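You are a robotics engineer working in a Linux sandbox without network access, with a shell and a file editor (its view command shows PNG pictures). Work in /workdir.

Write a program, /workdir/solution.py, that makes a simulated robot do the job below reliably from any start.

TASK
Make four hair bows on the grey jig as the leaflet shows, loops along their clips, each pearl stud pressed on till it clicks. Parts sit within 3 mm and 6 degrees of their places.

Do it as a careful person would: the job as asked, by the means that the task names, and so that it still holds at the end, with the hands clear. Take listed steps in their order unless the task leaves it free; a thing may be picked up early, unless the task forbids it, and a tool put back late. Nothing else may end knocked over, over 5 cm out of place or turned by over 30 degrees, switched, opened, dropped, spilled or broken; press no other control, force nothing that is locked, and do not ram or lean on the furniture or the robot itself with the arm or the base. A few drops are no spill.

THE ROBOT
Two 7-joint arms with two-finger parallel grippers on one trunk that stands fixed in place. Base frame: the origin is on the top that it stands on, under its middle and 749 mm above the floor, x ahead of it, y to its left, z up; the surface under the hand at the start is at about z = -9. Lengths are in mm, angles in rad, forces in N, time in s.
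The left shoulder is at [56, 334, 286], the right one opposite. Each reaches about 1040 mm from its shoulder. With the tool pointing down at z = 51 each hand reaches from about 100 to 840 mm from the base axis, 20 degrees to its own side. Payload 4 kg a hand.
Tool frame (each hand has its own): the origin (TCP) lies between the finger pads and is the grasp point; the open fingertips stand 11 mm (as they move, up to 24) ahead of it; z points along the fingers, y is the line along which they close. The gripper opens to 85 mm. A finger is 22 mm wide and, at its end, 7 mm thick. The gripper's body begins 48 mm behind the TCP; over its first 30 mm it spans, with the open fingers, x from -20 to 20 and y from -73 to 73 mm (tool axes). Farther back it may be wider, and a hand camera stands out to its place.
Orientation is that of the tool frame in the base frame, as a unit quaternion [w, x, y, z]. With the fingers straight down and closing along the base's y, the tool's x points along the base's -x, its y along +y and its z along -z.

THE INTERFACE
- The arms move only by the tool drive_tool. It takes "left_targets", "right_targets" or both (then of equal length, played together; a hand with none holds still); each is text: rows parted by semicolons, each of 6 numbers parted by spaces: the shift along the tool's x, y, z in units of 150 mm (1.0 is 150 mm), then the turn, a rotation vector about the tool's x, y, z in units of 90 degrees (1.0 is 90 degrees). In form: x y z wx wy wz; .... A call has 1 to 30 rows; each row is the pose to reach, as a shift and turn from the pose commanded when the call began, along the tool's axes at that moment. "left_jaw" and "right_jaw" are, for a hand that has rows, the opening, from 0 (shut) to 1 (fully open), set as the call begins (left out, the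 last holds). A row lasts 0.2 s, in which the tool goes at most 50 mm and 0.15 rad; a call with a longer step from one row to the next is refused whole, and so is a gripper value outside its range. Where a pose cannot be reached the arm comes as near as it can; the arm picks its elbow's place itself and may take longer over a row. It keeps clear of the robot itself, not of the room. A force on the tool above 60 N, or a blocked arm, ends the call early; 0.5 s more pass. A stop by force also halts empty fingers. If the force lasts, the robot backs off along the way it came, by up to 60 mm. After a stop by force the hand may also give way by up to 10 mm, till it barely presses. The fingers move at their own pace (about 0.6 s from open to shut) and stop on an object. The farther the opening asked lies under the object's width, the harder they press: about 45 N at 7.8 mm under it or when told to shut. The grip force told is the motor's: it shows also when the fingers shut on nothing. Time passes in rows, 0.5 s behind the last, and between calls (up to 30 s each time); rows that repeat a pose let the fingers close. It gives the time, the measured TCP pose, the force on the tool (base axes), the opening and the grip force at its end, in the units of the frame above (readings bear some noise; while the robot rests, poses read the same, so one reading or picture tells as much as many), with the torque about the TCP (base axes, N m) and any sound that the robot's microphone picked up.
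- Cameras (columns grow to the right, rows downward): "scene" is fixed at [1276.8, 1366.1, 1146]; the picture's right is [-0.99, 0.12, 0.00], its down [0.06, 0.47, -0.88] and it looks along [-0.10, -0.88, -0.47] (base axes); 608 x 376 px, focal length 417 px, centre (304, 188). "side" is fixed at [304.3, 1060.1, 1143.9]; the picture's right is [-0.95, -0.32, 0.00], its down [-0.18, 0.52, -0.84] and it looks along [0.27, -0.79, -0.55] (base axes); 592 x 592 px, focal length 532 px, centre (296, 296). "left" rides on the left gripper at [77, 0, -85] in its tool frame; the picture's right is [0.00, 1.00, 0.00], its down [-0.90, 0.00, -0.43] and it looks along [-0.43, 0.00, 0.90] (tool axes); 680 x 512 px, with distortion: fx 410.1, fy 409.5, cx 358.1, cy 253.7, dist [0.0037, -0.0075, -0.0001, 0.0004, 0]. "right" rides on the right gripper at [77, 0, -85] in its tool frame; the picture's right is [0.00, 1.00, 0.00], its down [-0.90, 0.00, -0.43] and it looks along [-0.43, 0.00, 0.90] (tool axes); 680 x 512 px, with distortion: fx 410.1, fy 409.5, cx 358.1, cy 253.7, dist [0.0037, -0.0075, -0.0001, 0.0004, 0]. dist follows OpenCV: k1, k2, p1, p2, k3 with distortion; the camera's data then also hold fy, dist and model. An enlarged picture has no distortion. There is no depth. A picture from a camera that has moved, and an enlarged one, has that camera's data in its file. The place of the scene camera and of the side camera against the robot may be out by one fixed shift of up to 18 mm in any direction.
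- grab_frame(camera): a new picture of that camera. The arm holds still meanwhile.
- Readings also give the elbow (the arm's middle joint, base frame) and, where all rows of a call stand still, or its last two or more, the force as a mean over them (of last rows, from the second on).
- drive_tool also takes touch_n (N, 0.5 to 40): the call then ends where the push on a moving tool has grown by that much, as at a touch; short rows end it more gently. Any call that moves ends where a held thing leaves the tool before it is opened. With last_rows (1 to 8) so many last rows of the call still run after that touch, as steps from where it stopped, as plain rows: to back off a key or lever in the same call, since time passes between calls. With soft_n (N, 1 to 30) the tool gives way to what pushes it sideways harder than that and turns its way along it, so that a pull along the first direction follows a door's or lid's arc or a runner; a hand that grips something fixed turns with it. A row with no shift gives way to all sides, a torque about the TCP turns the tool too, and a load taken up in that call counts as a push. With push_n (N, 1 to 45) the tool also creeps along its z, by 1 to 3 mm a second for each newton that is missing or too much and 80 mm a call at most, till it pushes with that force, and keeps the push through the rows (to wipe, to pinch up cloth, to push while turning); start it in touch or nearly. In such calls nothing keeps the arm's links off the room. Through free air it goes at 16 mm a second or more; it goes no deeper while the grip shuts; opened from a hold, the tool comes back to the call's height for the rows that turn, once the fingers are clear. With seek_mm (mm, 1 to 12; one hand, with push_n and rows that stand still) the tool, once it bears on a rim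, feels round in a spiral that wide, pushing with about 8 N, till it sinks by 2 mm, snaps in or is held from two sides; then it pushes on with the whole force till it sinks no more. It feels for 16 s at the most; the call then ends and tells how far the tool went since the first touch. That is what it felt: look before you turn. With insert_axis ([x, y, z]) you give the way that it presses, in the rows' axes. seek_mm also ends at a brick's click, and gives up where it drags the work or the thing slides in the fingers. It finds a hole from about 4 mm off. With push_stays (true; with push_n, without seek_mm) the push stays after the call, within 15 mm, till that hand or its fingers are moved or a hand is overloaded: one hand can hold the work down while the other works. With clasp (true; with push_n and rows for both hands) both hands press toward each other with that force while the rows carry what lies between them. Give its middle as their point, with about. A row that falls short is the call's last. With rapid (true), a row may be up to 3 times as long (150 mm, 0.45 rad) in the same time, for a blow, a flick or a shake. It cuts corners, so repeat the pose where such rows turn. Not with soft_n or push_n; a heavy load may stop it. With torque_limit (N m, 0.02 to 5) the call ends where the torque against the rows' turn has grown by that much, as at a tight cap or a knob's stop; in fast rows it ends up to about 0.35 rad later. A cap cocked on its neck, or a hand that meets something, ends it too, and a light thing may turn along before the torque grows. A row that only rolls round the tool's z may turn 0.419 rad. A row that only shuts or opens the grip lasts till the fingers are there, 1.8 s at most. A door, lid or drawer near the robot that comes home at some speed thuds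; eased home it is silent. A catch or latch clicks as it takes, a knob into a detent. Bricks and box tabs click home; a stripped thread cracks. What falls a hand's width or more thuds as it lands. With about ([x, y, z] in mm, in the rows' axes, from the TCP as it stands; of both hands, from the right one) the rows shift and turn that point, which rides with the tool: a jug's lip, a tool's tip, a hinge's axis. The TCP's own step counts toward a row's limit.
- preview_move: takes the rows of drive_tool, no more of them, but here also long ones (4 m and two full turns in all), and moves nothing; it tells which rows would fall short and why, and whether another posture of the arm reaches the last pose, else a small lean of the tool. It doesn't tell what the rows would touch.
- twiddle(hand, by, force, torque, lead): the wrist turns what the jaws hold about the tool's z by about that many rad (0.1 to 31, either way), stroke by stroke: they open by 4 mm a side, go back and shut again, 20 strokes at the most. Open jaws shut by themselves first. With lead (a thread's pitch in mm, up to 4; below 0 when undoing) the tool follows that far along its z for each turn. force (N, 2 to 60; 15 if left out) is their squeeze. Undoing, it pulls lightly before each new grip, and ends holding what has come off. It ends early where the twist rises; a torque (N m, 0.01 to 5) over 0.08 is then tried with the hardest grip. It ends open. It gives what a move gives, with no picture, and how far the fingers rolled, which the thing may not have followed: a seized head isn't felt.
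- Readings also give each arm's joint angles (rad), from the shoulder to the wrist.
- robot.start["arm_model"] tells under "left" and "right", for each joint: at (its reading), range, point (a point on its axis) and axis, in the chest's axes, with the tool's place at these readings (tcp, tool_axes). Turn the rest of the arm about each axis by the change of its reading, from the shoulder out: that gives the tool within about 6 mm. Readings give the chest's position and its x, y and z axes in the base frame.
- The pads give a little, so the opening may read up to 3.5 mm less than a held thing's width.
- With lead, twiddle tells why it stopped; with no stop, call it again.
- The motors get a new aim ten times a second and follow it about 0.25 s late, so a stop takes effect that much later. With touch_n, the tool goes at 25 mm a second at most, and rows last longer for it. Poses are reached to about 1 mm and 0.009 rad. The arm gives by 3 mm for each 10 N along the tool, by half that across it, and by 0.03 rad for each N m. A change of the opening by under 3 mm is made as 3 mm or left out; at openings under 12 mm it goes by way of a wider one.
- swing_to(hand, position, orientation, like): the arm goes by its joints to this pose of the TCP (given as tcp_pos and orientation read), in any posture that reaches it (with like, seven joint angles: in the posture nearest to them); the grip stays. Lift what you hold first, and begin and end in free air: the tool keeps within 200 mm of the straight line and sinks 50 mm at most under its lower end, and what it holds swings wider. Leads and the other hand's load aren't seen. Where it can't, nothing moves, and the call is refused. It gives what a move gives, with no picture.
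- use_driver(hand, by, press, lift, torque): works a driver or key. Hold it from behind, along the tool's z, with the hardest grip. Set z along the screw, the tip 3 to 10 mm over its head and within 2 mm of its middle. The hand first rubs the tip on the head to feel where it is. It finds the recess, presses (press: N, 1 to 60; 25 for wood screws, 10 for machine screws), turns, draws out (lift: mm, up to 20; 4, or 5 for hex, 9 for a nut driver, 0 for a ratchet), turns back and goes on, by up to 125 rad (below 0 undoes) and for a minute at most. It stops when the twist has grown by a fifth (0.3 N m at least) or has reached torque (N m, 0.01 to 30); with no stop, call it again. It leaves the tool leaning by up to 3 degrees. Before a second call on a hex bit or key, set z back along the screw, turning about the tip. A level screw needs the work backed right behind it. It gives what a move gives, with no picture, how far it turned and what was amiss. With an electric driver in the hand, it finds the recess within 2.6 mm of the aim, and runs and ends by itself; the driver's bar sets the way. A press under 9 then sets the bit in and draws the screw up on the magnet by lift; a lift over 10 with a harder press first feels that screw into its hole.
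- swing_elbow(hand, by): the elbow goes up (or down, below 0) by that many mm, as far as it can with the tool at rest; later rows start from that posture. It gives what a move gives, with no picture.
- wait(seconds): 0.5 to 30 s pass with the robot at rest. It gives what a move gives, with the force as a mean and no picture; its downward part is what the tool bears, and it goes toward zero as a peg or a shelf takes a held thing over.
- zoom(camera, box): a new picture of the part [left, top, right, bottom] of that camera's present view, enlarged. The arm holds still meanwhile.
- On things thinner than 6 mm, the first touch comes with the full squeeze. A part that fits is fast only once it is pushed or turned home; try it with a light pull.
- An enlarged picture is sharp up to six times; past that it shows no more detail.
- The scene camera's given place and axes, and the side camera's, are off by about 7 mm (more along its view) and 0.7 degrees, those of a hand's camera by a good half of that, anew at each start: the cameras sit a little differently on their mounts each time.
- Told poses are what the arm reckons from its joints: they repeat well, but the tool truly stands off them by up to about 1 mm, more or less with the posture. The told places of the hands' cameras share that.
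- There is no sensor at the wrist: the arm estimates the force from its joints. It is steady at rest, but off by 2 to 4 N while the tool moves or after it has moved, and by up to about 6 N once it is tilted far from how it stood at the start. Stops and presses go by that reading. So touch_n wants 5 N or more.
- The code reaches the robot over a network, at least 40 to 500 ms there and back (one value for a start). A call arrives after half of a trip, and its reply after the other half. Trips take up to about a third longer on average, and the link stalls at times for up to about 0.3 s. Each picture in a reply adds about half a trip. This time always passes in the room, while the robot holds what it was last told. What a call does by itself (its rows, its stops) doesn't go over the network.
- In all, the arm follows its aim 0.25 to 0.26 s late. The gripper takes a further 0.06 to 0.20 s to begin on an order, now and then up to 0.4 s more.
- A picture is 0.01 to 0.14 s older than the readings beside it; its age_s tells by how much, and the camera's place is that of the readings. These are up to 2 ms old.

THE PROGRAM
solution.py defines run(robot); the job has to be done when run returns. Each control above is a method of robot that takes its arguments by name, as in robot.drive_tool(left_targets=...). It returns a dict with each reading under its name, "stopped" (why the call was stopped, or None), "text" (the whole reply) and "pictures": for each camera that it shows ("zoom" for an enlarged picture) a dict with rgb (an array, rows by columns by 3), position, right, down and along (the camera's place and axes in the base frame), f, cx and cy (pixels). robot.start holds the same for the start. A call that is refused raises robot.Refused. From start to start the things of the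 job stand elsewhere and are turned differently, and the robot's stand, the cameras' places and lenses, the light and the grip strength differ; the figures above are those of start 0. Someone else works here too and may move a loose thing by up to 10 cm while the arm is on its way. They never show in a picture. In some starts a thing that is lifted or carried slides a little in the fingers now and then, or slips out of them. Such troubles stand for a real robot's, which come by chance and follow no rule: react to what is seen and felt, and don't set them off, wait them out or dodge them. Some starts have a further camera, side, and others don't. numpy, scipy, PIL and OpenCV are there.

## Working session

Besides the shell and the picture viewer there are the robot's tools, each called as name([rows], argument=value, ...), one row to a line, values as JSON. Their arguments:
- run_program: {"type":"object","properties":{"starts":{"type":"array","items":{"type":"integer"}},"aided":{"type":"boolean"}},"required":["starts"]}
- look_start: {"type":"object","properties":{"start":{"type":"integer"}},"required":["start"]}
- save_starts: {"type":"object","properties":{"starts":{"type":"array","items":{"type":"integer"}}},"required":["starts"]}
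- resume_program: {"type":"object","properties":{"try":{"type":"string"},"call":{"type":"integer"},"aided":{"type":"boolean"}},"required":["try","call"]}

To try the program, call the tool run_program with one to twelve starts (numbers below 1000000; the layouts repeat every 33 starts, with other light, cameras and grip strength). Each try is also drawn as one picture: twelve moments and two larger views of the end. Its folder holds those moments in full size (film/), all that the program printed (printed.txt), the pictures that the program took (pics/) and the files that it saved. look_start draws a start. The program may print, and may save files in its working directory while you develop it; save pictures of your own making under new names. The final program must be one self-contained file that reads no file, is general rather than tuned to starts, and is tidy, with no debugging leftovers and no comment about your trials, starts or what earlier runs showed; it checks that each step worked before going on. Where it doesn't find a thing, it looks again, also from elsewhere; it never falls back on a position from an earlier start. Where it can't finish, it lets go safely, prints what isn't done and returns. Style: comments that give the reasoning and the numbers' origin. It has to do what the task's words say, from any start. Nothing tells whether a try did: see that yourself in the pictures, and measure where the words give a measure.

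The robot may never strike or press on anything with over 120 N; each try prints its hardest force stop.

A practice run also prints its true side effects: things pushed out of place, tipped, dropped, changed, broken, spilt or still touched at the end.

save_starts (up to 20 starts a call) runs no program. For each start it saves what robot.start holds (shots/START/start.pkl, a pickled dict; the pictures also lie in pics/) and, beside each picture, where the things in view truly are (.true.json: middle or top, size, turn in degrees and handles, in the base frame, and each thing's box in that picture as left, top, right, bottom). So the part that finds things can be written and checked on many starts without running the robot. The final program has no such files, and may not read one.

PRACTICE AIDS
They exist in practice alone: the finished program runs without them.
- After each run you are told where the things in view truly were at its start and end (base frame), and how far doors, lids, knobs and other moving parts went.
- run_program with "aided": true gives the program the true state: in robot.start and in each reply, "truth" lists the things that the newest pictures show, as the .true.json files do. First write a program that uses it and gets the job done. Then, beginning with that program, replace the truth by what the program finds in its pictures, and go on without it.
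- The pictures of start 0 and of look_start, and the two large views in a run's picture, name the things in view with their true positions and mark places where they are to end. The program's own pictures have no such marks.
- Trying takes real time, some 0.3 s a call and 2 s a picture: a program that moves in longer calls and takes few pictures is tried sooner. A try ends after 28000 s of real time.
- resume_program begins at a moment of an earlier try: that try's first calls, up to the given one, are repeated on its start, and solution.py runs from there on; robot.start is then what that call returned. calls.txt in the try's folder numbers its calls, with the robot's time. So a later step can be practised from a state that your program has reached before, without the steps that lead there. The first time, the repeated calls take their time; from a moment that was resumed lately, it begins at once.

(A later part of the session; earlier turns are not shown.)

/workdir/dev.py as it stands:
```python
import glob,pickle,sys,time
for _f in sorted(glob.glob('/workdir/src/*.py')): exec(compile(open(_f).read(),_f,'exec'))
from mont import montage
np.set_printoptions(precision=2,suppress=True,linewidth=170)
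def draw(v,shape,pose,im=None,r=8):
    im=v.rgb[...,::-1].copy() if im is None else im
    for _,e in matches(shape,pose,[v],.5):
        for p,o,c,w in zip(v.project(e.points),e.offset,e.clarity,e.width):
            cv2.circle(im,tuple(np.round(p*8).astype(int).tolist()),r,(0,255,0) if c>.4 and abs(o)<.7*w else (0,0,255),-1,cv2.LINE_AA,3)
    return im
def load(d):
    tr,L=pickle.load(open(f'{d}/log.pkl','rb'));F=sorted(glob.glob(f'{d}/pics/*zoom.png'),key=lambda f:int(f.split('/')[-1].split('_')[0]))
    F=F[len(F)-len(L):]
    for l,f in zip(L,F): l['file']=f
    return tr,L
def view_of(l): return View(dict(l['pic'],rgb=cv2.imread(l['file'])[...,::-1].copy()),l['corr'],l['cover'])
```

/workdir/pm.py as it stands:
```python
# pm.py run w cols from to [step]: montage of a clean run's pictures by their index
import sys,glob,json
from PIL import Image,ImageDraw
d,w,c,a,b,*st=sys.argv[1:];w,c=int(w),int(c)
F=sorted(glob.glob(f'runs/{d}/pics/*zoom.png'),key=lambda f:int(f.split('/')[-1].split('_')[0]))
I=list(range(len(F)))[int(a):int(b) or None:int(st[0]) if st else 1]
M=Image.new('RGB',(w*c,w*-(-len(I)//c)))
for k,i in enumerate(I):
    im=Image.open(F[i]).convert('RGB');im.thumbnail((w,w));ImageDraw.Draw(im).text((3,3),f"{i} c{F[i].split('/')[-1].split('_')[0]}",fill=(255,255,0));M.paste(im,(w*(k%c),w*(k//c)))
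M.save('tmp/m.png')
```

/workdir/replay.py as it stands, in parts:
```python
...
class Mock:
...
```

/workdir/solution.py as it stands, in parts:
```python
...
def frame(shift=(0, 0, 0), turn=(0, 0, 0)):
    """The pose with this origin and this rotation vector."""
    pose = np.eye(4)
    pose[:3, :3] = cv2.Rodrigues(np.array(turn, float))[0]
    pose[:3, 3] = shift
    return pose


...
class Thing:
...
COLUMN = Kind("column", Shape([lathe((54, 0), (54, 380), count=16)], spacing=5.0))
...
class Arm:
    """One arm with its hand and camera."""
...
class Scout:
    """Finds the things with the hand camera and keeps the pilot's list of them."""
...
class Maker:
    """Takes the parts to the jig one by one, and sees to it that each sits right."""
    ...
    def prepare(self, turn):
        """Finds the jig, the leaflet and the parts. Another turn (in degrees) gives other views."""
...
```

run_program(starts=[3300,3301,3302,3303,3304,3305,3306,3307,3308,3310,3311,3312])

```text
start 3300: the program ran to its end; ended at 1426 s after 1009 calls; force stops 0; side effects: none; picture: runs/038_start3300/film.png
truly, at the start (base frame, mm): bow jig middle [446.0, -50.0, 2.0], turned 137.0 degrees; bow clip middle [553.0, -390.0, 12.0], turned -128.0 degrees; large ribbon loop middle [674.0, -163.0, 5.0], turned 147.0 degrees; small ribbon loop middle [260.0, 95.0, 4.0], turned 134.0 degrees; bow clip middle [719.0, -278.0, 20.0], turned 123.0 degrees; large ribbon loop middle [703.0, -112.0, 5.0], turned 149.0 degrees; small ribbon loop middle [222.0, 63.0, 4.0], turned 135.0 degrees; bow clip middle [776.0, -252.0, 20.0], turned -24.0 degrees; large ribbon loop middle [616.0, -263.0, 5.0], turned 151.0 degrees; small ribbon loop middle [354.0, 174.0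, 4.0], turned -60.0 degrees; bow clip middle [754.0, -310.0, 20.0], turned -122.0 degrees; large ribbon loop middle [645.0, -213.0, 5.0], turned 153.0 degrees; small ribbon loop middle [306.0, 143.0, 4.0], turned 129.0 degrees; pearl stud middle [245.0, 182.0, 7.0], turned 168.0 degrees; pearl stud middle [350.0, 292.0, -1.0], turned -150.0 degrees; pearl stud middle [268.0, 262.0, 7.0], turned 157.0 degrees
truly, at the end (base frame, mm): bow jig middle [446.0, -50.0, 2.0], turned 137.0 degrees; bow clip middle [378.0, -37.0, 28.0], turned -43.0 degrees; large ribbon loop middle [514.0, -61.0, 25.0], turned 136.0 degrees; small ribbon loop middle [515.0, -61.0, 35.0], turned -42.0 degrees; bow clip middle [430.0, 18.0, 28.0], turned 137.0 degrees; large ribbon loop middle [430.0, 19.0, 25.0], turned 137.0 degrees; small ribbon loop middle [430.0, 19.0, 35.0], turned -44.0 degrees; bow clip middle [514.0, -62.0, 28.0], turned -43.0 degrees; large ribbon loop middle [462.0, -117.0, 25.0], turned 137.0 degrees; small ribbon loop middle [463.0, -117.0, 35.0], turned -44.0 degrees; bow clip middle [462.0, -117.0, 28.0], turned -43.0 degrees; large ribbon loop middle [378.0, -37.0, 25.0], turned 136.0 degrees; small ribbon loop middle [379.0, -38.0, 35.0], turned -46.0 degrees; pearl stud middle [378.0, -37.0, 49.0], turned 135.0 degrees; pearl stud middle [514.0, -62.0, 49.0], turned 166.0 degrees; pearl stud middle [462.0, -117.0, 49.0], turned 113.0 degrees
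The clip for bow 4: stopped in row 4 (right hand): the held thing left the tool; the commanded pose is now the measured one
The small loop for bow 4: stopped in row 4 (right hand): the held thing left the tool; the commanded pose is now the measured one
All four bows are made.

start 3301: the program ran to its end; ended at 935 s after 874 calls; force stops 0; side effects: none; picture: runs/038_start3301/film.png
truly, at the start (base frame, mm): bow jig middle [441.0, -44.0, 5.0], turned 136.0 degrees; bow clip middle [619.0, -266.0, 23.0], turned 33.0 degrees; large ribbon loop middle [680.0, -163.0, 8.0], turned 131.0 degrees; small ribbon loop middle [231.0, 216.0, 7.0], turned -41.0 degrees; bow clip middle [705.0, -270.0, 23.0], turned 46.0 degrees; large ribbon loop middle [722.0, -122.0, 8.0], turned 133.0 degrees; small ribbon loop middle [229.0, 82.0, 7.0], turned 138.0 degrees; bow clip middle [769.0, -164.0, 23.0], turned 48.0 degrees; large ribbon loop middle [595.0, -419.0, 0.0], turned -141.0 degrees; small ribbon loop middle [349.0, 207.0, 7.0], turned 135.0 degrees; bow clip middle [803.0, -206.0, 23.0], turned 131.0 degrees; large ribbon loop middle [639.0, -203.0, 8.0], turned 137.0 degrees; small ribbon loop middle [340.0, 316.0, -1.0], turned 162.0 degrees; pearl stud middle [350.0, 157.0, 10.0], turned 150.0 degrees; pearl stud middle [312.0, 176.0, 10.0], turned 71.0 degrees; bow leaflet middle [250.0, -218.0, 127.0], turned 135.0 degrees
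truly, at the end (base frame, mm): bow jig middle [441.0, -44.0, 5.0], turned 136.0 degrees; bow clip middle [373.0, -31.0, 31.0], turned 136.0 degrees; large ribbon loop middle [510.0, -56.0, 28.0], turned 135.0 degrees; small ribbon loop middle [510.0, -56.0, 38.0], turned 135.0 degrees; bow clip middle [510.0, -57.0, 31.0], turned 136.0 degrees; large ribbon loop middle [427.0, 24.0, 28.0], turned 136.0 degrees; small ribbon loop middle [427.0, 23.0, 38.0], turned -44.0 degrees; bow clip middle [426.0, 24.0, 31.0], turned 136.0 degrees; large ribbon loop middle [457.0, -110.0, 28.0], turned 135.0 degrees; small ribbon loop middle [457.0, -110.0, 38.0], turned -44.0 degrees; bow clip middle [456.0, -111.0, 31.0], turned 136.0 degrees; large ribbon loop middle [374.0, -31.0, 28.0], turned 136.0 degrees; small ribbon loop middle [374.0, -31.0, 38.0], turned 136.0 degrees; pearl stud middle [373.0, -31.0, 52.0], turned 137.0 degrees; pearl stud middle [426.0, 24.0, 52.0], turned 57.0 degrees; pearl stud middle [456.0, -111.0, 52.0], turned 20.0 degrees
The large loop for bow 2: it isn't under the fingers
All four bows are made.

start 3302: the program ran to its end; ended at 1234 s after 942 calls; force stops 0; side effects: none; picture: runs/038_start3302/film.png
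truly, at the start (base frame, mm): bow jig middle [452.0, -28.0, 6.0], turned 139.0 degrees; bow clip middle [577.0, -285.0, 16.0], turned -102.0 degrees; large ribbon loop middle [687.0, -136.0, 9.0], turned 132.0 degrees; small ribbon loop middle [404.0, 262.0, 0.0], turned -135.0 degrees; bow clip middle [685.0, -258.0, 24.0], turned -108.0 degrees; large ribbon loop middle [728.0, -95.0, 9.0], turned 134.0 degrees; small ribbon loop middle [239.0, 86.0, 8.0], turned 137.0 degrees; bow clip middle [822.0, -190.0, 24.0], turned -135.0 degrees; large ribbon loop middle [605.0, -219.0, 9.0], turned 136.0 degrees; small ribbon loop middle [291.0, 110.0, 8.0], turned 131.0 degrees; bow clip middle [733.0, -186.0, 24.0], turned -132.0 degrees; large ribbon loop middle [646.0, -177.0, 9.0], turned 138.0 degrees; small ribbon loop middle [290.0, 307.0, 8.0], turned 132.0 degrees; pearl stud middle [256.0, 229.0, 11.0], turned -93.0 degrees; pearl stud middle [381.0, 181.0, 11.0], turned 132.0 degrees; bow leaflet middle [263.0, -199.0, 128.0], turned 147.0 degrees
truly, at the end (base frame, mm): bow jig middle [452.0, -28.0, 6.0], turned 139.0 degrees; bow clip middle [384.0, -19.0, 32.0], turned -41.0 degrees; large ribbon loop middle [521.0, -37.0, 29.0], turned 139.0 degrees; small ribbon loop middle [522.0, -37.0, 39.0], turned 139.0 degrees; bow clip middle [521.0, -37.0, 32.0], turned -41.0 degrees; large ribbon loop middle [434.0, 39.0, 29.0], turned 139.0 degrees; small ribbon loop middle [434.0, 39.0, 39.0], turned -42.0 degrees; bow clip middle [472.0, -95.0, 32.0], turned -41.0 degrees; large ribbon loop middle [472.0, -95.0, 29.0], turned 139.0 degrees; small ribbon loop middle [473.0, -94.0, 39.0], turned -41.0 degrees; bow clip middle [434.0, 39.0, 32.0],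 turned -41.0 degrees; large ribbon loop middle [384.0, -18.0, 29.0], turned 139.0 degrees; small ribbon loop middle [384.0, -19.0, 39.0], turned -41.0 degrees; pearl stud middle [472.0, -95.0, 52.0], turned 179.0 degrees; pearl stud middle [521.0, -37.0, 52.0], turned -133.0 degrees; pearl stud middle [434.0, 39.0, 52.0], turned -97.0 degrees
All four bows are made.

start 3303: the program ran to its end; ended at 1495 s after 1135 calls; force stops 0; side effects: none; picture: runs/038_start3303/film.png
truly, at the start (base frame, mm): bow jig middle [469.0, -62.0, 3.0], turned 135.0 degrees; bow clip middle [683.0, -336.0, 21.0], turned 126.0 degrees; large ribbon loop middle [716.0, -175.0, 6.0], turned 120.0 degrees; small ribbon loop middle [277.0, 115.0, 6.0], turned 143.0 degrees; bow clip middle [720.0, -312.0, 21.0], turned -47.0 degrees; large ribbon loop middle [765.0, -143.0, 6.0], turned 122.0 degrees; small ribbon loop middle [238.0, 72.0, 6.0], turned 140.0 degrees; bow clip middle [780.0, -273.0, 21.0], turned 122.0 degrees; large ribbon loop middle [596.0, -423.0, -2.0], turned -40.0 degrees; small ribbon loop middle [355.0, 201.0, 6.0], turned 137.0 degrees; bow clip middle [829.0, -241.0, 21.0], turned 120.0 degrees; large ribbon loop middle [675.0, -242.0, 6.0], turned 144.0 degrees; small ribbon loop middle [397.0, 278.0, -2.0], turned 148.0 degrees; pearl stud middle [335.0, 104.0, 8.0], turned -136.0 degrees; pearl stud middle [326.0, 315.0, 0.0], turned 76.0 degrees; pearl stud middle [175.0, 112.0, 8.0], turned 170.0 degrees
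truly, at the end (base frame, mm): bow jig middle [470.0, -62.0, 3.0], turned 135.0 degrees; bow clip middle [402.0, -48.0, 29.0], turned 135.0 degrees; large ribbon loop middle [538.0, -76.0, 26.0], turned 134.0 degrees; small ribbon loop middle [539.0, -76.0, 37.0], turned -44.0 degrees; bow clip middle [456.0, 7.0, 29.0], turned -45.0 degrees; large ribbon loop middle [456.0, 7.0, 26.0], turned 135.0 degrees; small ribbon loop middle [456.0, 7.0, 37.0], turned -45.0 degrees; bow clip middle [538.0, -76.0, 29.0], turned 135.0 degrees; large ribbon loop middle [484.0, -130.0, 26.0], turned -45.0 degrees; small ribbon loop middle [484.0, -130.0, 37.0], turned -45.0 degrees; bow clip middle [483.0, -130.0, 29.0], turned 135.0 degrees; large ribbon loop middle [402.0, -48.0, 26.0], turned 135.0 degrees; small ribbon loop middle [402.0, -48.0, 37.0], turned -45.0 degrees; pearl stud middle [538.0, -76.0, 50.0], turned -122.0 degrees; pearl stud middle [483.0, -130.0, 50.0], turned 49.0 degrees; pearl stud middle [456.0, 7.0, 50.0], turned 154.0 degrees
The clip for bow 2: stopped in row 11 (right hand): the held thing left the tool; the commanded pose is now the measured one
The clip for bow 4: stopped in row 6 (right hand): the held thing left the tool; the commanded pose is now the measured one
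The large loop for bow 4: stopped in row 2 (right hand): the held thing left the tool; the commanded pose is now the measured one
The stud for bow 1: stopped in row 5 (right hand): the held thing left the tool; the commanded pose is now the measured one
The stud for bow 3: stopped in row 5 (right hand): the held thing left the tool; the commanded pose is now the measured one
All four bows are made.

start 3304: the program ran to its end; ended at 1052 s after 943 calls; force stops 0; side effects: none; picture: runs/038_start3304/film.png
truly, at the start (base frame, mm): bow jig middle [449.0, -86.0, 8.0], turned 141.0 degrees; bow clip middle [583.0, -278.0, 26.0], turned 72.0 degrees; large ribbon loop middle [672.0, -192.0, 11.0], turned 138.0 degrees; small ribbon loop middle [217.0, 191.0, 10.0], turned 67.0 degrees; bow clip middle [726.0, -311.0, 26.0], turned 142.0 degrees; large ribbon loop middle [709.0, -147.0, 11.0], turned 140.0 degrees; small ribbon loop middle [227.0, 21.0, 10.0], turned 143.0 degrees; bow clip middle [590.0, -155.0, 18.0], turned -130.0 degrees; large ribbon loop middle [616.0, -414.0, 3.0], turned -70.0 degrees; small ribbon loop middle [344.0, 140.0, 10.0], turned -31.0 degrees; bow clip middle [834.0, -152.0, 4.0], turned 141.0 degrees; large ribbon loop middle [635.0, -237.0, 11.0], turned 144.0 degrees; small ribbon loop middle [275.0, 170.0, 10.0], turned -124.0 degrees; pearl stud middle [287.0, 123.0, 13.0], turned 19.0 degrees; pearl stud middle [412.0, 189.0, 5.0], turned 160.0 degrees; pearl stud middle [315.0, 100.0, 13.0], turned -5.0 degrees
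truly, at the end (base frame, mm): bow jig middle [449.0, -87.0, 8.0], turned 141.0 degrees; bow clip middle [429.0, -21.0, 34.0], turned 141.0 degrees; large ribbon loop middle [519.0, -95.0, 31.0], turned 142.0 degrees; small ribbon loop middle [519.0, -95.0, 41.0], turned -40.0 degrees; bow clip middle [519.0, -94.0, 34.0], turned 141.0 degrees; large ribbon loop middle [429.0, -21.0, 31.0], turned 142.0 degrees; small ribbon loop middle [429.0, -22.0, 41.0], turned -40.0 degrees; bow clip middle [381.0, -80.0, 34.0], turned -39.0 degrees; large ribbon loop middle [471.0, -153.0, 31.0], turned -39.0 degrees; small ribbon loop middle [471.0, -153.0, 41.0], turned -40.0 degrees; bow clip middle [471.0, -153.0, 34.0], turned 141.0 degrees; large ribbon loop middle [382.0, -80.0, 31.0], turned 142.0 degrees; small ribbon loop middle [382.0, -80.0, 41.0], turned 140.0 degrees; pearl stud middle [471.0, -153.0, 54.0], turned -66.0 degrees; pearl stud middle [429.0, -21.0, 54.0], turned 10.0 degrees; pearl stud middle [519.0, -94.0, 54.0], turned 121.0 degrees
All four bows are made.

start 3305: the program ran to its end; ended at 1250 s after 1002 calls; force stops 0; side effects: none; picture: runs/038_start3305/film.png
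truly, at the start (base frame, mm): bow jig middle [472.0, 10.0, 3.0], turned -140.0 degrees; bow clip middle [693.0, -272.0, 21.0], turned 127.0 degrees; large ribbon loop middle [723.0, -110.0, 6.0], turned 121.0 degrees; small ribbon loop middle [278.0, 134.0, 6.0], turned 136.0 degrees; bow clip middle [769.0, -249.0, 21.0], turned -7.0 degrees; large ribbon loop middle [771.0, -78.0, 6.0], turned 123.0 degrees; small ribbon loop middle [235.0, 96.0, 6.0], turned 133.0 degrees; bow clip middle [778.0, -188.0, 21.0], turned -148.0 degrees; large ribbon loop middle [595.0, -443.0, -2.0], turned 148.0 degrees; small ribbon loop middle [381.0, 200.0, 7.0], turned -123.0 degrees; bow clip middle [837.0, -175.0, 21.0], turned 121.0 degrees; large ribbon loop middle [675.0, -143.0, 6.0], turned 127.0 degrees; small ribbon loop middle [322.0, 172.0, 6.0], turned 127.0 degrees; bow leaflet middle [347.0, -249.0, 125.0], turned 133.0 degrees; clip parts board middle [724.0, -164.0, -1.0], turned 124.0 degrees; stud parts board middle [270.0, 187.0, -1.0], turned 131.0 degrees
truly, at the end (base frame, mm): bow jig middle [472.0, 10.0, 3.0], turned -140.0 degrees; bow clip middle [542.0, 18.0, 29.0], turned -140.0 degrees; large ribbon loop middle [493.0, 77.0, 26.0], turned -140.0 degrees; small ribbon loop middle [492.0, 77.0, 37.0], turned 40.0 degrees; bow clip middle [453.0, -57.0, 29.0], turned 40.0 degrees; large ribbon loop middle [404.0, 2.0, 26.0], turned -140.0 degrees; small ribbon loop middle [404.0, 2.0, 37.0], turned 41.0 degrees; bow clip middle [493.0, 76.0, 29.0], turned -140.0 degrees; large ribbon loop middle [542.0, 18.0, 26.0], turned -141.0 degrees; small ribbon loop middle [542.0, 18.0, 37.0], turned -140.0 degrees; bow clip middle [404.0, 2.0, 29.0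], turned -140.0 degrees; large ribbon loop middle [452.0, -57.0, 26.0], turned -140.0 degrees; small ribbon loop middle [453.0, -56.0, 37.0], turned 40.0 degrees; pearl stud middle [542.0, 18.0, 50.0], turned -110.0 degrees; pearl stud middle [404.0, 2.0, 50.0], turned -179.0 degrees; pearl stud middle [453.0, -57.0, 50.0], turned -162.0 degrees
truly, parts that move: pink ribbon drawer slides from 0 (shut) to 117 (open) mm: 0 at the start, 0 to 0 on the way, 0 at the end
The clip for bow 1: stopped in row 4 (right hand): the held thing left the tool; the commanded pose is now the measured one
The clip for bow 2: stopped in row 5 (right hand): the held thing left the tool; the commanded pose is now the measured one
The clip for bow 4: stopped in row 4 (right hand): the held thing left the tool; the commanded pose is now the measured one
All four bows are made.

start 3306: the program ran to its end; ended at 1528 s after 935 calls; force stops 0; side effects: none; picture: runs/038_start3306/film.png
truly, at the start (base frame, mm): bow jig middle [426.0, -54.0, 2.0], turned -40.0 degrees; bow clip middle [511.0, -423.0, 12.0], turned 43.0 degrees; large ribbon loop middle [632.0, -170.0, 5.0], turned 128.0 degrees; small ribbon loop middle [240.0, 230.0, 4.0], turned 108.0 degrees; bow clip middle [666.0, -297.0, 20.0], turned 132.0 degrees; large ribbon loop middle [676.0, -132.0, 5.0], turned 130.0 degrees; small ribbon loop middle [228.0, 113.0, 4.0], turned 133.0 degrees; bow clip middle [725.0, -269.0, 20.0], turned 144.0 degrees; large ribbon loop middle [633.0, -336.0, 5.0], turned -47.0 degrees; small ribbon loop middle [348.0, 258.0, 4.0], turned 114.0 degrees; bow clip middle [772.0, -232.0, 20.0], turned -125.0 degrees; large ribbon loop middle [589.0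, -209.0, 5.0], turned 134.0 degrees; small ribbon loop middle [290.0, 251.0, 4.0], turned 137.0 degrees; pearl stud middle [179.0, 173.0, 7.0], turned -72.0 degrees; pearl stud middle [352.0, 343.0, -1.0], turned 102.0 degrees; pearl stud middle [251.0, 296.0, 7.0], turned 75.0 degrees
truly, at the end (base frame, mm): bow jig middle [426.0, -54.0, 2.0], turned -40.0 degrees; bow clip middle [446.0, -120.0, 28.0], turned 140.0 degrees; large ribbon loop middle [357.0, -45.0, 25.0], turned 140.0 degrees; small ribbon loop middle [357.0, -45.0, 35.0], turned -39.0 degrees; bow clip middle [357.0, -45.0, 28.0], turned 140.0 degrees; large ribbon loop middle [446.0, -119.0, 25.0], turned 140.0 degrees; small ribbon loop middle [446.0, -120.0, 35.0], turned -40.0 degrees; bow clip middle [405.0, 13.0, 28.0], turned 140.0 degrees; large ribbon loop middle [406.0, 13.0, 25.0], turned -40.0 degrees; small ribbon loop middle [405.0, 13.0, 35.0], turned -40.0 degrees; bow clip middle [495.0, -62.0, 28.0], turned -40.0 degrees; large ribbon loop middle [496.0, -62.0, 25.0], turned 140.0 degrees; small ribbon loop middle [495.0, -62.0, 35.0], turned -41.0 degrees; pearl stud middle [357.0, -45.0, 48.0], turned -112.0 degrees; pearl stud middle [495.0, -62.0, 48.0], turned 62.0 degrees; pearl stud middle [405.0, 13.0, 48.0], turned 39.0 degrees
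All four bows are made.

start 3307: the program ran to its end; ended at 1496 s after 1031 calls; force stops 0; side effects: none; picture: runs/038_start3307/film.png
truly, at the start (base frame, mm): bow jig middle [437.0, -61.0, 3.0], turned 134.0 degrees; bow clip middle [531.0, -383.0, 13.0], turned -167.0 degrees; large ribbon loop middle [678.0, -193.0, 6.0], turned 130.0 degrees; small ribbon loop middle [268.0, 112.0, 5.0], turned 129.0 degrees; bow clip middle [742.0, -304.0, 21.0], turned 136.0 degrees; large ribbon loop middle [720.0, -154.0, 6.0], turned 132.0 degrees; small ribbon loop middle [241.0, 52.0, 5.0], turned 138.0 degrees; bow clip middle [788.0, -278.0, 21.0], turned 139.0 degrees; large ribbon loop middle [593.0, -273.0, 6.0], turned 134.0 degrees; small ribbon loop middle [362.0, 177.0, 5.0], turned 135.0 degrees; bow clip middle [815.0, -232.0, 21.0], turned -26.0 degrees; large ribbon loop middle [635.0, -233.0, 6.0], turned 136.0 degrees; small ribbon loop middle [173.0, 43.0, -3.0], turned 131.0 degrees; pearl stud middle [316.0, 298.0, 0.0], turned -112.0 degrees; pearl stud middle [289.0, 187.0, 8.0], turned -44.0 degrees; pearl stud middle [263.0, 251.0, 8.0], turned -141.0 degrees
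truly, at the end (base frame, mm): bow jig middle [437.0, -61.0, 3.0], turned 134.0 degrees; bow clip middle [369.0, -46.0, 29.0], turned -46.0 degrees; large ribbon loop middle [505.0, -77.0, 26.0], turned 134.0 degrees; small ribbon loop middle [505.0, -77.0, 36.0], turned -46.0 degrees; bow clip middle [424.0, 7.0, 29.0], turned 134.0 degrees; large ribbon loop middle [424.0, 7.0, 26.0], turned 134.0 degrees; small ribbon loop middle [424.0, 7.0, 36.0], turned -46.0 degrees; bow clip middle [505.0, -76.0, 29.0], turned 134.0 degrees; large ribbon loop middle [450.0, -128.0, 26.0], turned 134.0 degrees; small ribbon loop middle [450.0, -129.0, 36.0], turned -46.0 degrees; bow clip middle [450.0, -129.0, 29.0], turned 134.0 degrees; large ribbon loop middle [370.0, -45.0, 26.0], turned 134.0 degrees; small ribbon loop middle [370.0, -45.0, 36.0], turned -45.0 degrees; pearl stud middle [450.0, -129.0, 49.0], turned -130.0 degrees; pearl stud middle [369.0, -46.0, 49.0], turned -61.0 degrees; pearl stud middle [505.0, -76.0, 49.0], turned 165.0 degrees
The stud for bow 3: it isn't under the fingers
All four bows are made.

start 3308: the program ran to its end; ended at 1245 s after 874 calls; force stops 0; side effects: none; picture: runs/038_start3308/film.png
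truly, at the start (base frame, mm): bow jig middle [467.0, -61.0, 3.0], turned 135.0 degrees; bow clip middle [615.0, -416.0, 13.0], turned -121.0 degrees; large ribbon loop middle [678.0, -190.0, 6.0], turned 132.0 degrees; small ribbon loop middle [296.0, 98.0, 6.0], turned 133.0 degrees; bow clip middle [675.0, -282.0, 21.0], turned -135.0 degrees; large ribbon loop middle [719.0, -149.0, 6.0], turned 134.0 degrees; small ribbon loop middle [250.0, 62.0, 6.0], turned 130.0 degrees; bow clip middle [868.0, -252.0, 13.0], turned -136.0 degrees; large ribbon loop middle [596.0, -272.0, 6.0], turned 136.0 degrees; small ribbon loop middle [222.0, 116.0, 6.0], turned -154.0 degrees; bow clip middle [741.0, -268.0, 21.0], turned -21.0 degrees; large ribbon loop middle [637.0, -231.0, 6.0], turned 138.0 degrees; small ribbon loop middle [352.0, 119.0, 6.0], turned 85.0 degrees; pearl stud middle [208.0, 182.0, 8.0], turned -11.0 degrees; pearl stud middle [298.0, 223.0, 8.0], turned -15.0 degrees; pearl stud middle [304.0, 182.0, 8.0], turned -95.0 degrees
truly, at the end (base frame, mm): bow jig middle [467.0, -61.0, 3.0], turned 135.0 degrees; bow clip middle [535.0, -76.0, 29.0], turned -45.0 degrees; large ribbon loop middle [536.0, -75.0, 26.0], turned 135.0 degrees; small ribbon loop middle [535.0, -76.0, 37.0], turned -45.0 degrees; bow clip middle [399.0, -47.0, 29.0], turned -45.0 degrees; large ribbon loop middle [453.0, 7.0, 26.0], turned 135.0 degrees; small ribbon loop middle [453.0, 7.0, 37.0], turned -45.0 degrees; bow clip middle [482.0, -129.0, 29.0], turned -45.0 degrees; large ribbon loop middle [482.0, -129.0, 26.0], turned 134.0 degrees; small ribbon loop middle [482.0, -129.0, 37.0], turned 135.0 degrees; bow clip middle [453.0, 7.0, 29.0], turned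 -45.0 degrees; large ribbon loop middle [400.0, -47.0, 26.0], turned 135.0 degrees; small ribbon loop middle [400.0, -47.0, 37.0], turned -46.0 degrees; pearl stud middle [482.0, -129.0, 50.0], turned -55.0 degrees; pearl stud middle [453.0, 7.0, 50.0], turned -29.0 degrees; pearl stud middle [399.0, -47.0, 50.0], turned -110.0 degrees
All four bows are made.

start 3310: the program ran to its end; ended at 1198 s after 1020 calls; force stops 0; side effects: none; picture: runs/038_start3310/film.png
truly, at the start (base frame, mm): bow jig middle [437.0, -74.0, 8.0], turned 140.0 degrees; bow clip middle [519.0, -409.0, 18.0], turned 36.0 degrees; large ribbon loop middle [674.0, -183.0, 11.0], turned 134.0 degrees; small ribbon loop middle [262.0, 58.0, 10.0], turned 145.0 degrees; bow clip middle [694.0, -283.0, 26.0], turned -108.0 degrees; large ribbon loop middle [714.0, -141.0, 11.0], turned 136.0 degrees; small ribbon loop middle [224.0, 14.0, 10.0], turned 142.0 degrees; bow clip middle [785.0, -268.0, 26.0], turned 160.0 degrees; large ribbon loop middle [645.0, -417.0, 3.0], turned 167.0 degrees; small ribbon loop middle [337.0, 147.0, 10.0], turned 139.0 degrees; bow clip middle [799.0, -221.0, 26.0], turned 134.0 degrees; large ribbon loop middle [597.0, -231.0, 11.0], turned 48.0 degrees; small ribbon loop middle [300.0, 102.0, 10.0], turned 136.0 degrees; pearl stud middle [333.0, 230.0, 5.0], turned 39.0 degrees; bow leaflet middle [286.0, -260.0, 130.0], turned 140.0 degrees; clip parts board middle [687.0, -235.0, 3.0], turned 137.0 degrees
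truly, at the end (base frame, mm): bow jig middle [437.0, -74.0, 8.0], turned 140.0 degrees; bow clip middle [369.0, -65.0, 34.0], turned 140.0 degrees; large ribbon loop middle [507.0, -82.0, 31.0], turned 140.0 degrees; small ribbon loop middle [507.0, -82.0, 41.0], turned -40.0 degrees; bow clip middle [418.0, -7.0, 34.0], turned -40.0 degrees; large ribbon loop middle [418.0, -7.0, 31.0], turned 140.0 degrees; small ribbon loop middle [418.0, -7.0, 41.0], turned -39.0 degrees; bow clip middle [458.0, -141.0, 34.0], turned 140.0 degrees; large ribbon loop middle [458.0, -140.0, 31.0], turned 138.0 degrees; small ribbon loop middle [458.0, -141.0, 41.0], turned -41.0 degrees; bow clip middle [507.0, -82.0, 34.0], turned 140.0 degrees; large ribbon loop middle [369.0, -65.0, 31.0], turned -39.0 degrees; small ribbon loop middle [369.0, -65.0, 41.0], turned -41.0 degrees; pearl stud middle [458.0, -141.0, 54.0], turned -76.0 degrees; pearl stud middle [507.0, -82.0, 54.0], turned -1.0 degrees; pearl stud middle [418.0, -7.0, 54.0], turned -42.0 degrees
truly, parts that move: pink ribbon drawer slides from 0 (shut) to 117 (open) mm: 0 at the start, 0 to 0 on the way, 0 at the end; red ribbon drawer slides from 0 (shut) to 117 (open) mm: 0 at the start, 0 to 0 on the way, 0 at the end
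Looking round: the leaflet's view from above can't be made out
Looking round: the pictures of the jig don't agree with each other
All four bows are made.

start 3311: the program ran to its end; ended at 1178 s after 994 calls; force stops 0; side effects: none; picture: runs/038_start3311/film.png
truly, at the start (base frame, mm): bow jig middle [435.0, -18.0, 7.0], turned 133.0 degrees; bow clip middle [627.0, -273.0, 25.0], turned 118.0 degrees; large ribbon loop middle [652.0, -135.0, 10.0], turned 136.0 degrees; small ribbon loop middle [269.0, 174.0, 9.0], turned 122.0 degrees; bow clip middle [691.0, -229.0, 25.0], turned -58.0 degrees; large ribbon loop middle [690.0, -91.0, 10.0], turned 138.0 degrees; small ribbon loop middle [248.0, 122.0, 9.0], turned 144.0 degrees; bow clip middle [816.0, -268.0, 3.0], turned -127.0 degrees; large ribbon loop middle [492.0, -455.0, 2.0], turned -43.0 degrees; small ribbon loop middle [354.0, 260.0, 9.0], turned 141.0 degrees; bow clip middle [711.0, -170.0, 25.0], turned -142.0 degrees; large ribbon loop middle [614.0, -178.0, 10.0], turned 142.0 degrees; small ribbon loop middle [319.0, 214.0, 9.0], turned 138.0 degrees; pearl stud middle [242.0, 246.0, 12.0], turned 55.0 degrees; bow leaflet middle [251.0, -188.0, 129.0], turned 132.0 degrees; stud parts board middle [265.0, 219.0, 2.0], turned 142.0 degrees
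truly, at the end (base frame, mm): bow jig middle [435.0, -18.0, 7.0], turned 133.0 degrees; bow clip middle [369.0, -1.0, 33.0], turned 133.0 degrees; large ribbon loop middle [503.0, -34.0, 30.0], turned 133.0 degrees; small ribbon loop middle [504.0, -34.0, 40.0], turned -47.0 degrees; bow clip middle [503.0, -35.0, 33.0], turned -47.0 degrees; large ribbon loop middle [424.0, 50.0, 30.0], turned -47.0 degrees; small ribbon loop middle [424.0, 51.0, 40.0], turned 135.0 degrees; bow clip middle [447.0, -86.0, 33.0], turned -47.0 degrees; large ribbon loop middle [446.0, -86.0, 30.0], turned -47.0 degrees; small ribbon loop middle [447.0, -86.0, 40.0], turned -48.0 degrees; bow clip middle [424.0, 50.0, 33.0], turned -47.0 degrees; large ribbon loop middle [369.0, -1.0, 30.0], turned -47.0 degrees; small ribbon loop middle [368.0, -1.0, 40.0], turned 133.0 degrees; pearl stud middle [424.0, 50.0, 53.0], turned 39.0 degrees; pearl stud middle [503.0, -35.0, 53.0], turned -40.0 degrees; pearl stud middle [369.0, -1.0, 53.0], turned 110.0 degrees
The clip for bow 4: stopped in row 4 (right hand): the held thing left the tool; the commanded pose is now the measured one
The small loop for bow 4: stopped in row 5 (right hand): the held thing left the tool; the commanded pose is now the measured one
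All four bows are made.

start 3312: the program ran to its end; ended at 976 s after 850 calls; force stops 0; side effects: none; picture: runs/038_start3312/film.png
truly, at the start (base frame, mm): bow jig middle [417.0, -102.0, 2.0], turned 128.0 degrees; bow clip middle [533.0, -486.0, 12.0], turned -77.0 degrees; large ribbon loop middle [643.0, -259.0, 5.0], turned 127.0 degrees; small ribbon loop middle [422.0, 195.0, -3.0], turned -123.0 degrees; bow clip middle [658.0, -393.0, 20.0], turned 126.0 degrees; large ribbon loop middle [688.0, -222.0, 5.0], turned 129.0 degrees; small ribbon loop middle [223.0, 51.0, 5.0], turned 130.0 degrees; bow clip middle [710.0, -213.0, 20.0], turned -50.0 degrees; large ribbon loop middle [448.0, -450.0, -3.0], turned 44.0 degrees; small ribbon loop middle [337.0, 101.0, 5.0], turned 139.0 degrees; bow clip middle [754.0, -348.0, 20.0], turned 128.0 degrees; large ribbon loop middle [594.0, -330.0, 5.0], turned 116.0 degrees; small ribbon loop middle [302.0, 192.0, 5.0], turned -161.0 degrees; pearl stud middle [380.0, 126.0, 7.0], turned 132.0 degrees; pearl stud middle [369.0, 155.0, 7.0], turned -139.0 degrees; pearl stud middle [193.0, 138.0, 7.0], turned -41.0 degrees
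truly, at the end (base frame, mm): bow jig middle [417.0, -102.0, 2.0], turned 128.0 degrees; large ribbon loop middle [483.0, -124.0, 25.0], turned 128.0 degrees; small ribbon loop middle [483.0, -123.0, 36.0], turned 127.0 degrees; bow clip middle [410.0, -32.0, 28.0], turned 128.0 degrees; large ribbon loop middle [410.0, -32.0, 25.0], turned -51.0 degrees; small ribbon loop middle [411.0, -32.0, 36.0], turned 129.0 degrees; bow clip middle [351.0, -79.0, 28.0], turned -52.0 degrees; large ribbon loop middle [424.0, -171.0, 25.0], turned -51.0 degrees; small ribbon loop middle [424.0, -171.0, 36.0], turned -51.0 degrees; bow clip middle [483.0, -123.0, 28.0], turned 128.0 degrees; large ribbon loop middle [351.0, -79.0, 25.0], turned -51.0 degrees; small ribbon loop middle [351.0, -79.0, 36.0], turned -51.0 degrees; pearl stud middle [351.0, -79.0, 49.0], turned 110.0 degrees; pearl stud middle [410.0, -32.0, 49.0], turned -159.0 degrees; pearl stud middle [483.0, -123.0, 49.0], turned 130.0 degrees; pearl stud middle [424.0, -171.0, 49.0], turned -92.0 degrees
The small loop for bow 4: it isn't under the fingers
All four bows are made.
```

save_starts(starts=[3310])

```text
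shots/3310: start.pkl, pics/000_scene.true.json, pics/000_right.true.json, pics/000_left.true.json, pics/000_side.true.json
```

```bash
cd /workdir && export OMP_NUM_THREADS=1 && cp solution.py old/final_c.py && cat > t36.py <<'EOF'
from replay import *
r=Mock('038_start3310');r.arm=Arm(r,'right');m=Maker(r.arm);m.pilot.things.append(Thing(COLUMN,frame((56,334,0))))
Scout.survey=lambda *a:0
for t in (0,20,-20):
    try: m.prepare(t);break
    except Trouble as e: print(e,r.i)
    except Diverged as e: print('div',e);break
print(r.i)
EOF
python t36.py | cut -c1-200; python pm.py 038_start3310 260 6 0 36
```

```text
DBG spot jig 0.77 [440.53 -80.73   6.03]
DBG spot print 0.97 [ 130.5  -404.07   -9.61]
DBG cal [0.68 0.68 0.67 0.69 0.73 0.73 0.67 0.71] [437.32 -73.93  13.13] [-4.52  0.01 -6.78]
DBG spot print 0.98 [ 172.33 -433.06   -2.84]
DBG read 0.3645880014335468 [-10.85  -3.43  -3.16]
DBG read 0.35483927955496336 [-9.69 -4.58 -3.47]
DBG read 0.3250674124751043 [-10.5   -4.    -3.91]
the leaflet's view from above can't be made out 13
DBG spot jig 0.77 [437.39 -74.02  14.01]
DBG spot print 0.79 [ 347.87 -186.58    0.97]
DBG cal [0.23 0.23 0.21 0.26 0.17 0.29 0.11 0.2 ] [437.42 -73.84  14.06] [-2.78 -0.5   2.55]
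the pictures of the jig don't agree with each other 23
DBG spot jig 0.77 [438.32 -81.39   6.12]
DBG spot print 0.75 [ 348.6  -193.03   -8.22]
DBG cal [0.72 0.68 0.65 0.69 0.71 0.72 0.61 0.71] [437.39 -73.88  12.83] [-4.51 -0.46 -6.76]
DBG spot print 0.77 [ 347.85 -186.57    0.06]
DBG read 0.9742840433127545 [-0.17  0.35 -2.97]
DBG dots 0.019312838439139102 4.4342121956949665
DBG leaflet {'large loop': [[115.5, 77.0, 126.0], [169.5, 60.0, 56.5], [200.5, 91.5, 122.5], [71.0, 94.0, 143.0]], 'small loop': [[78.0, 146.0, 78.0], [215.5, 179.0, 60.0], [224.0, 209.0, 187.0], [210
34
```

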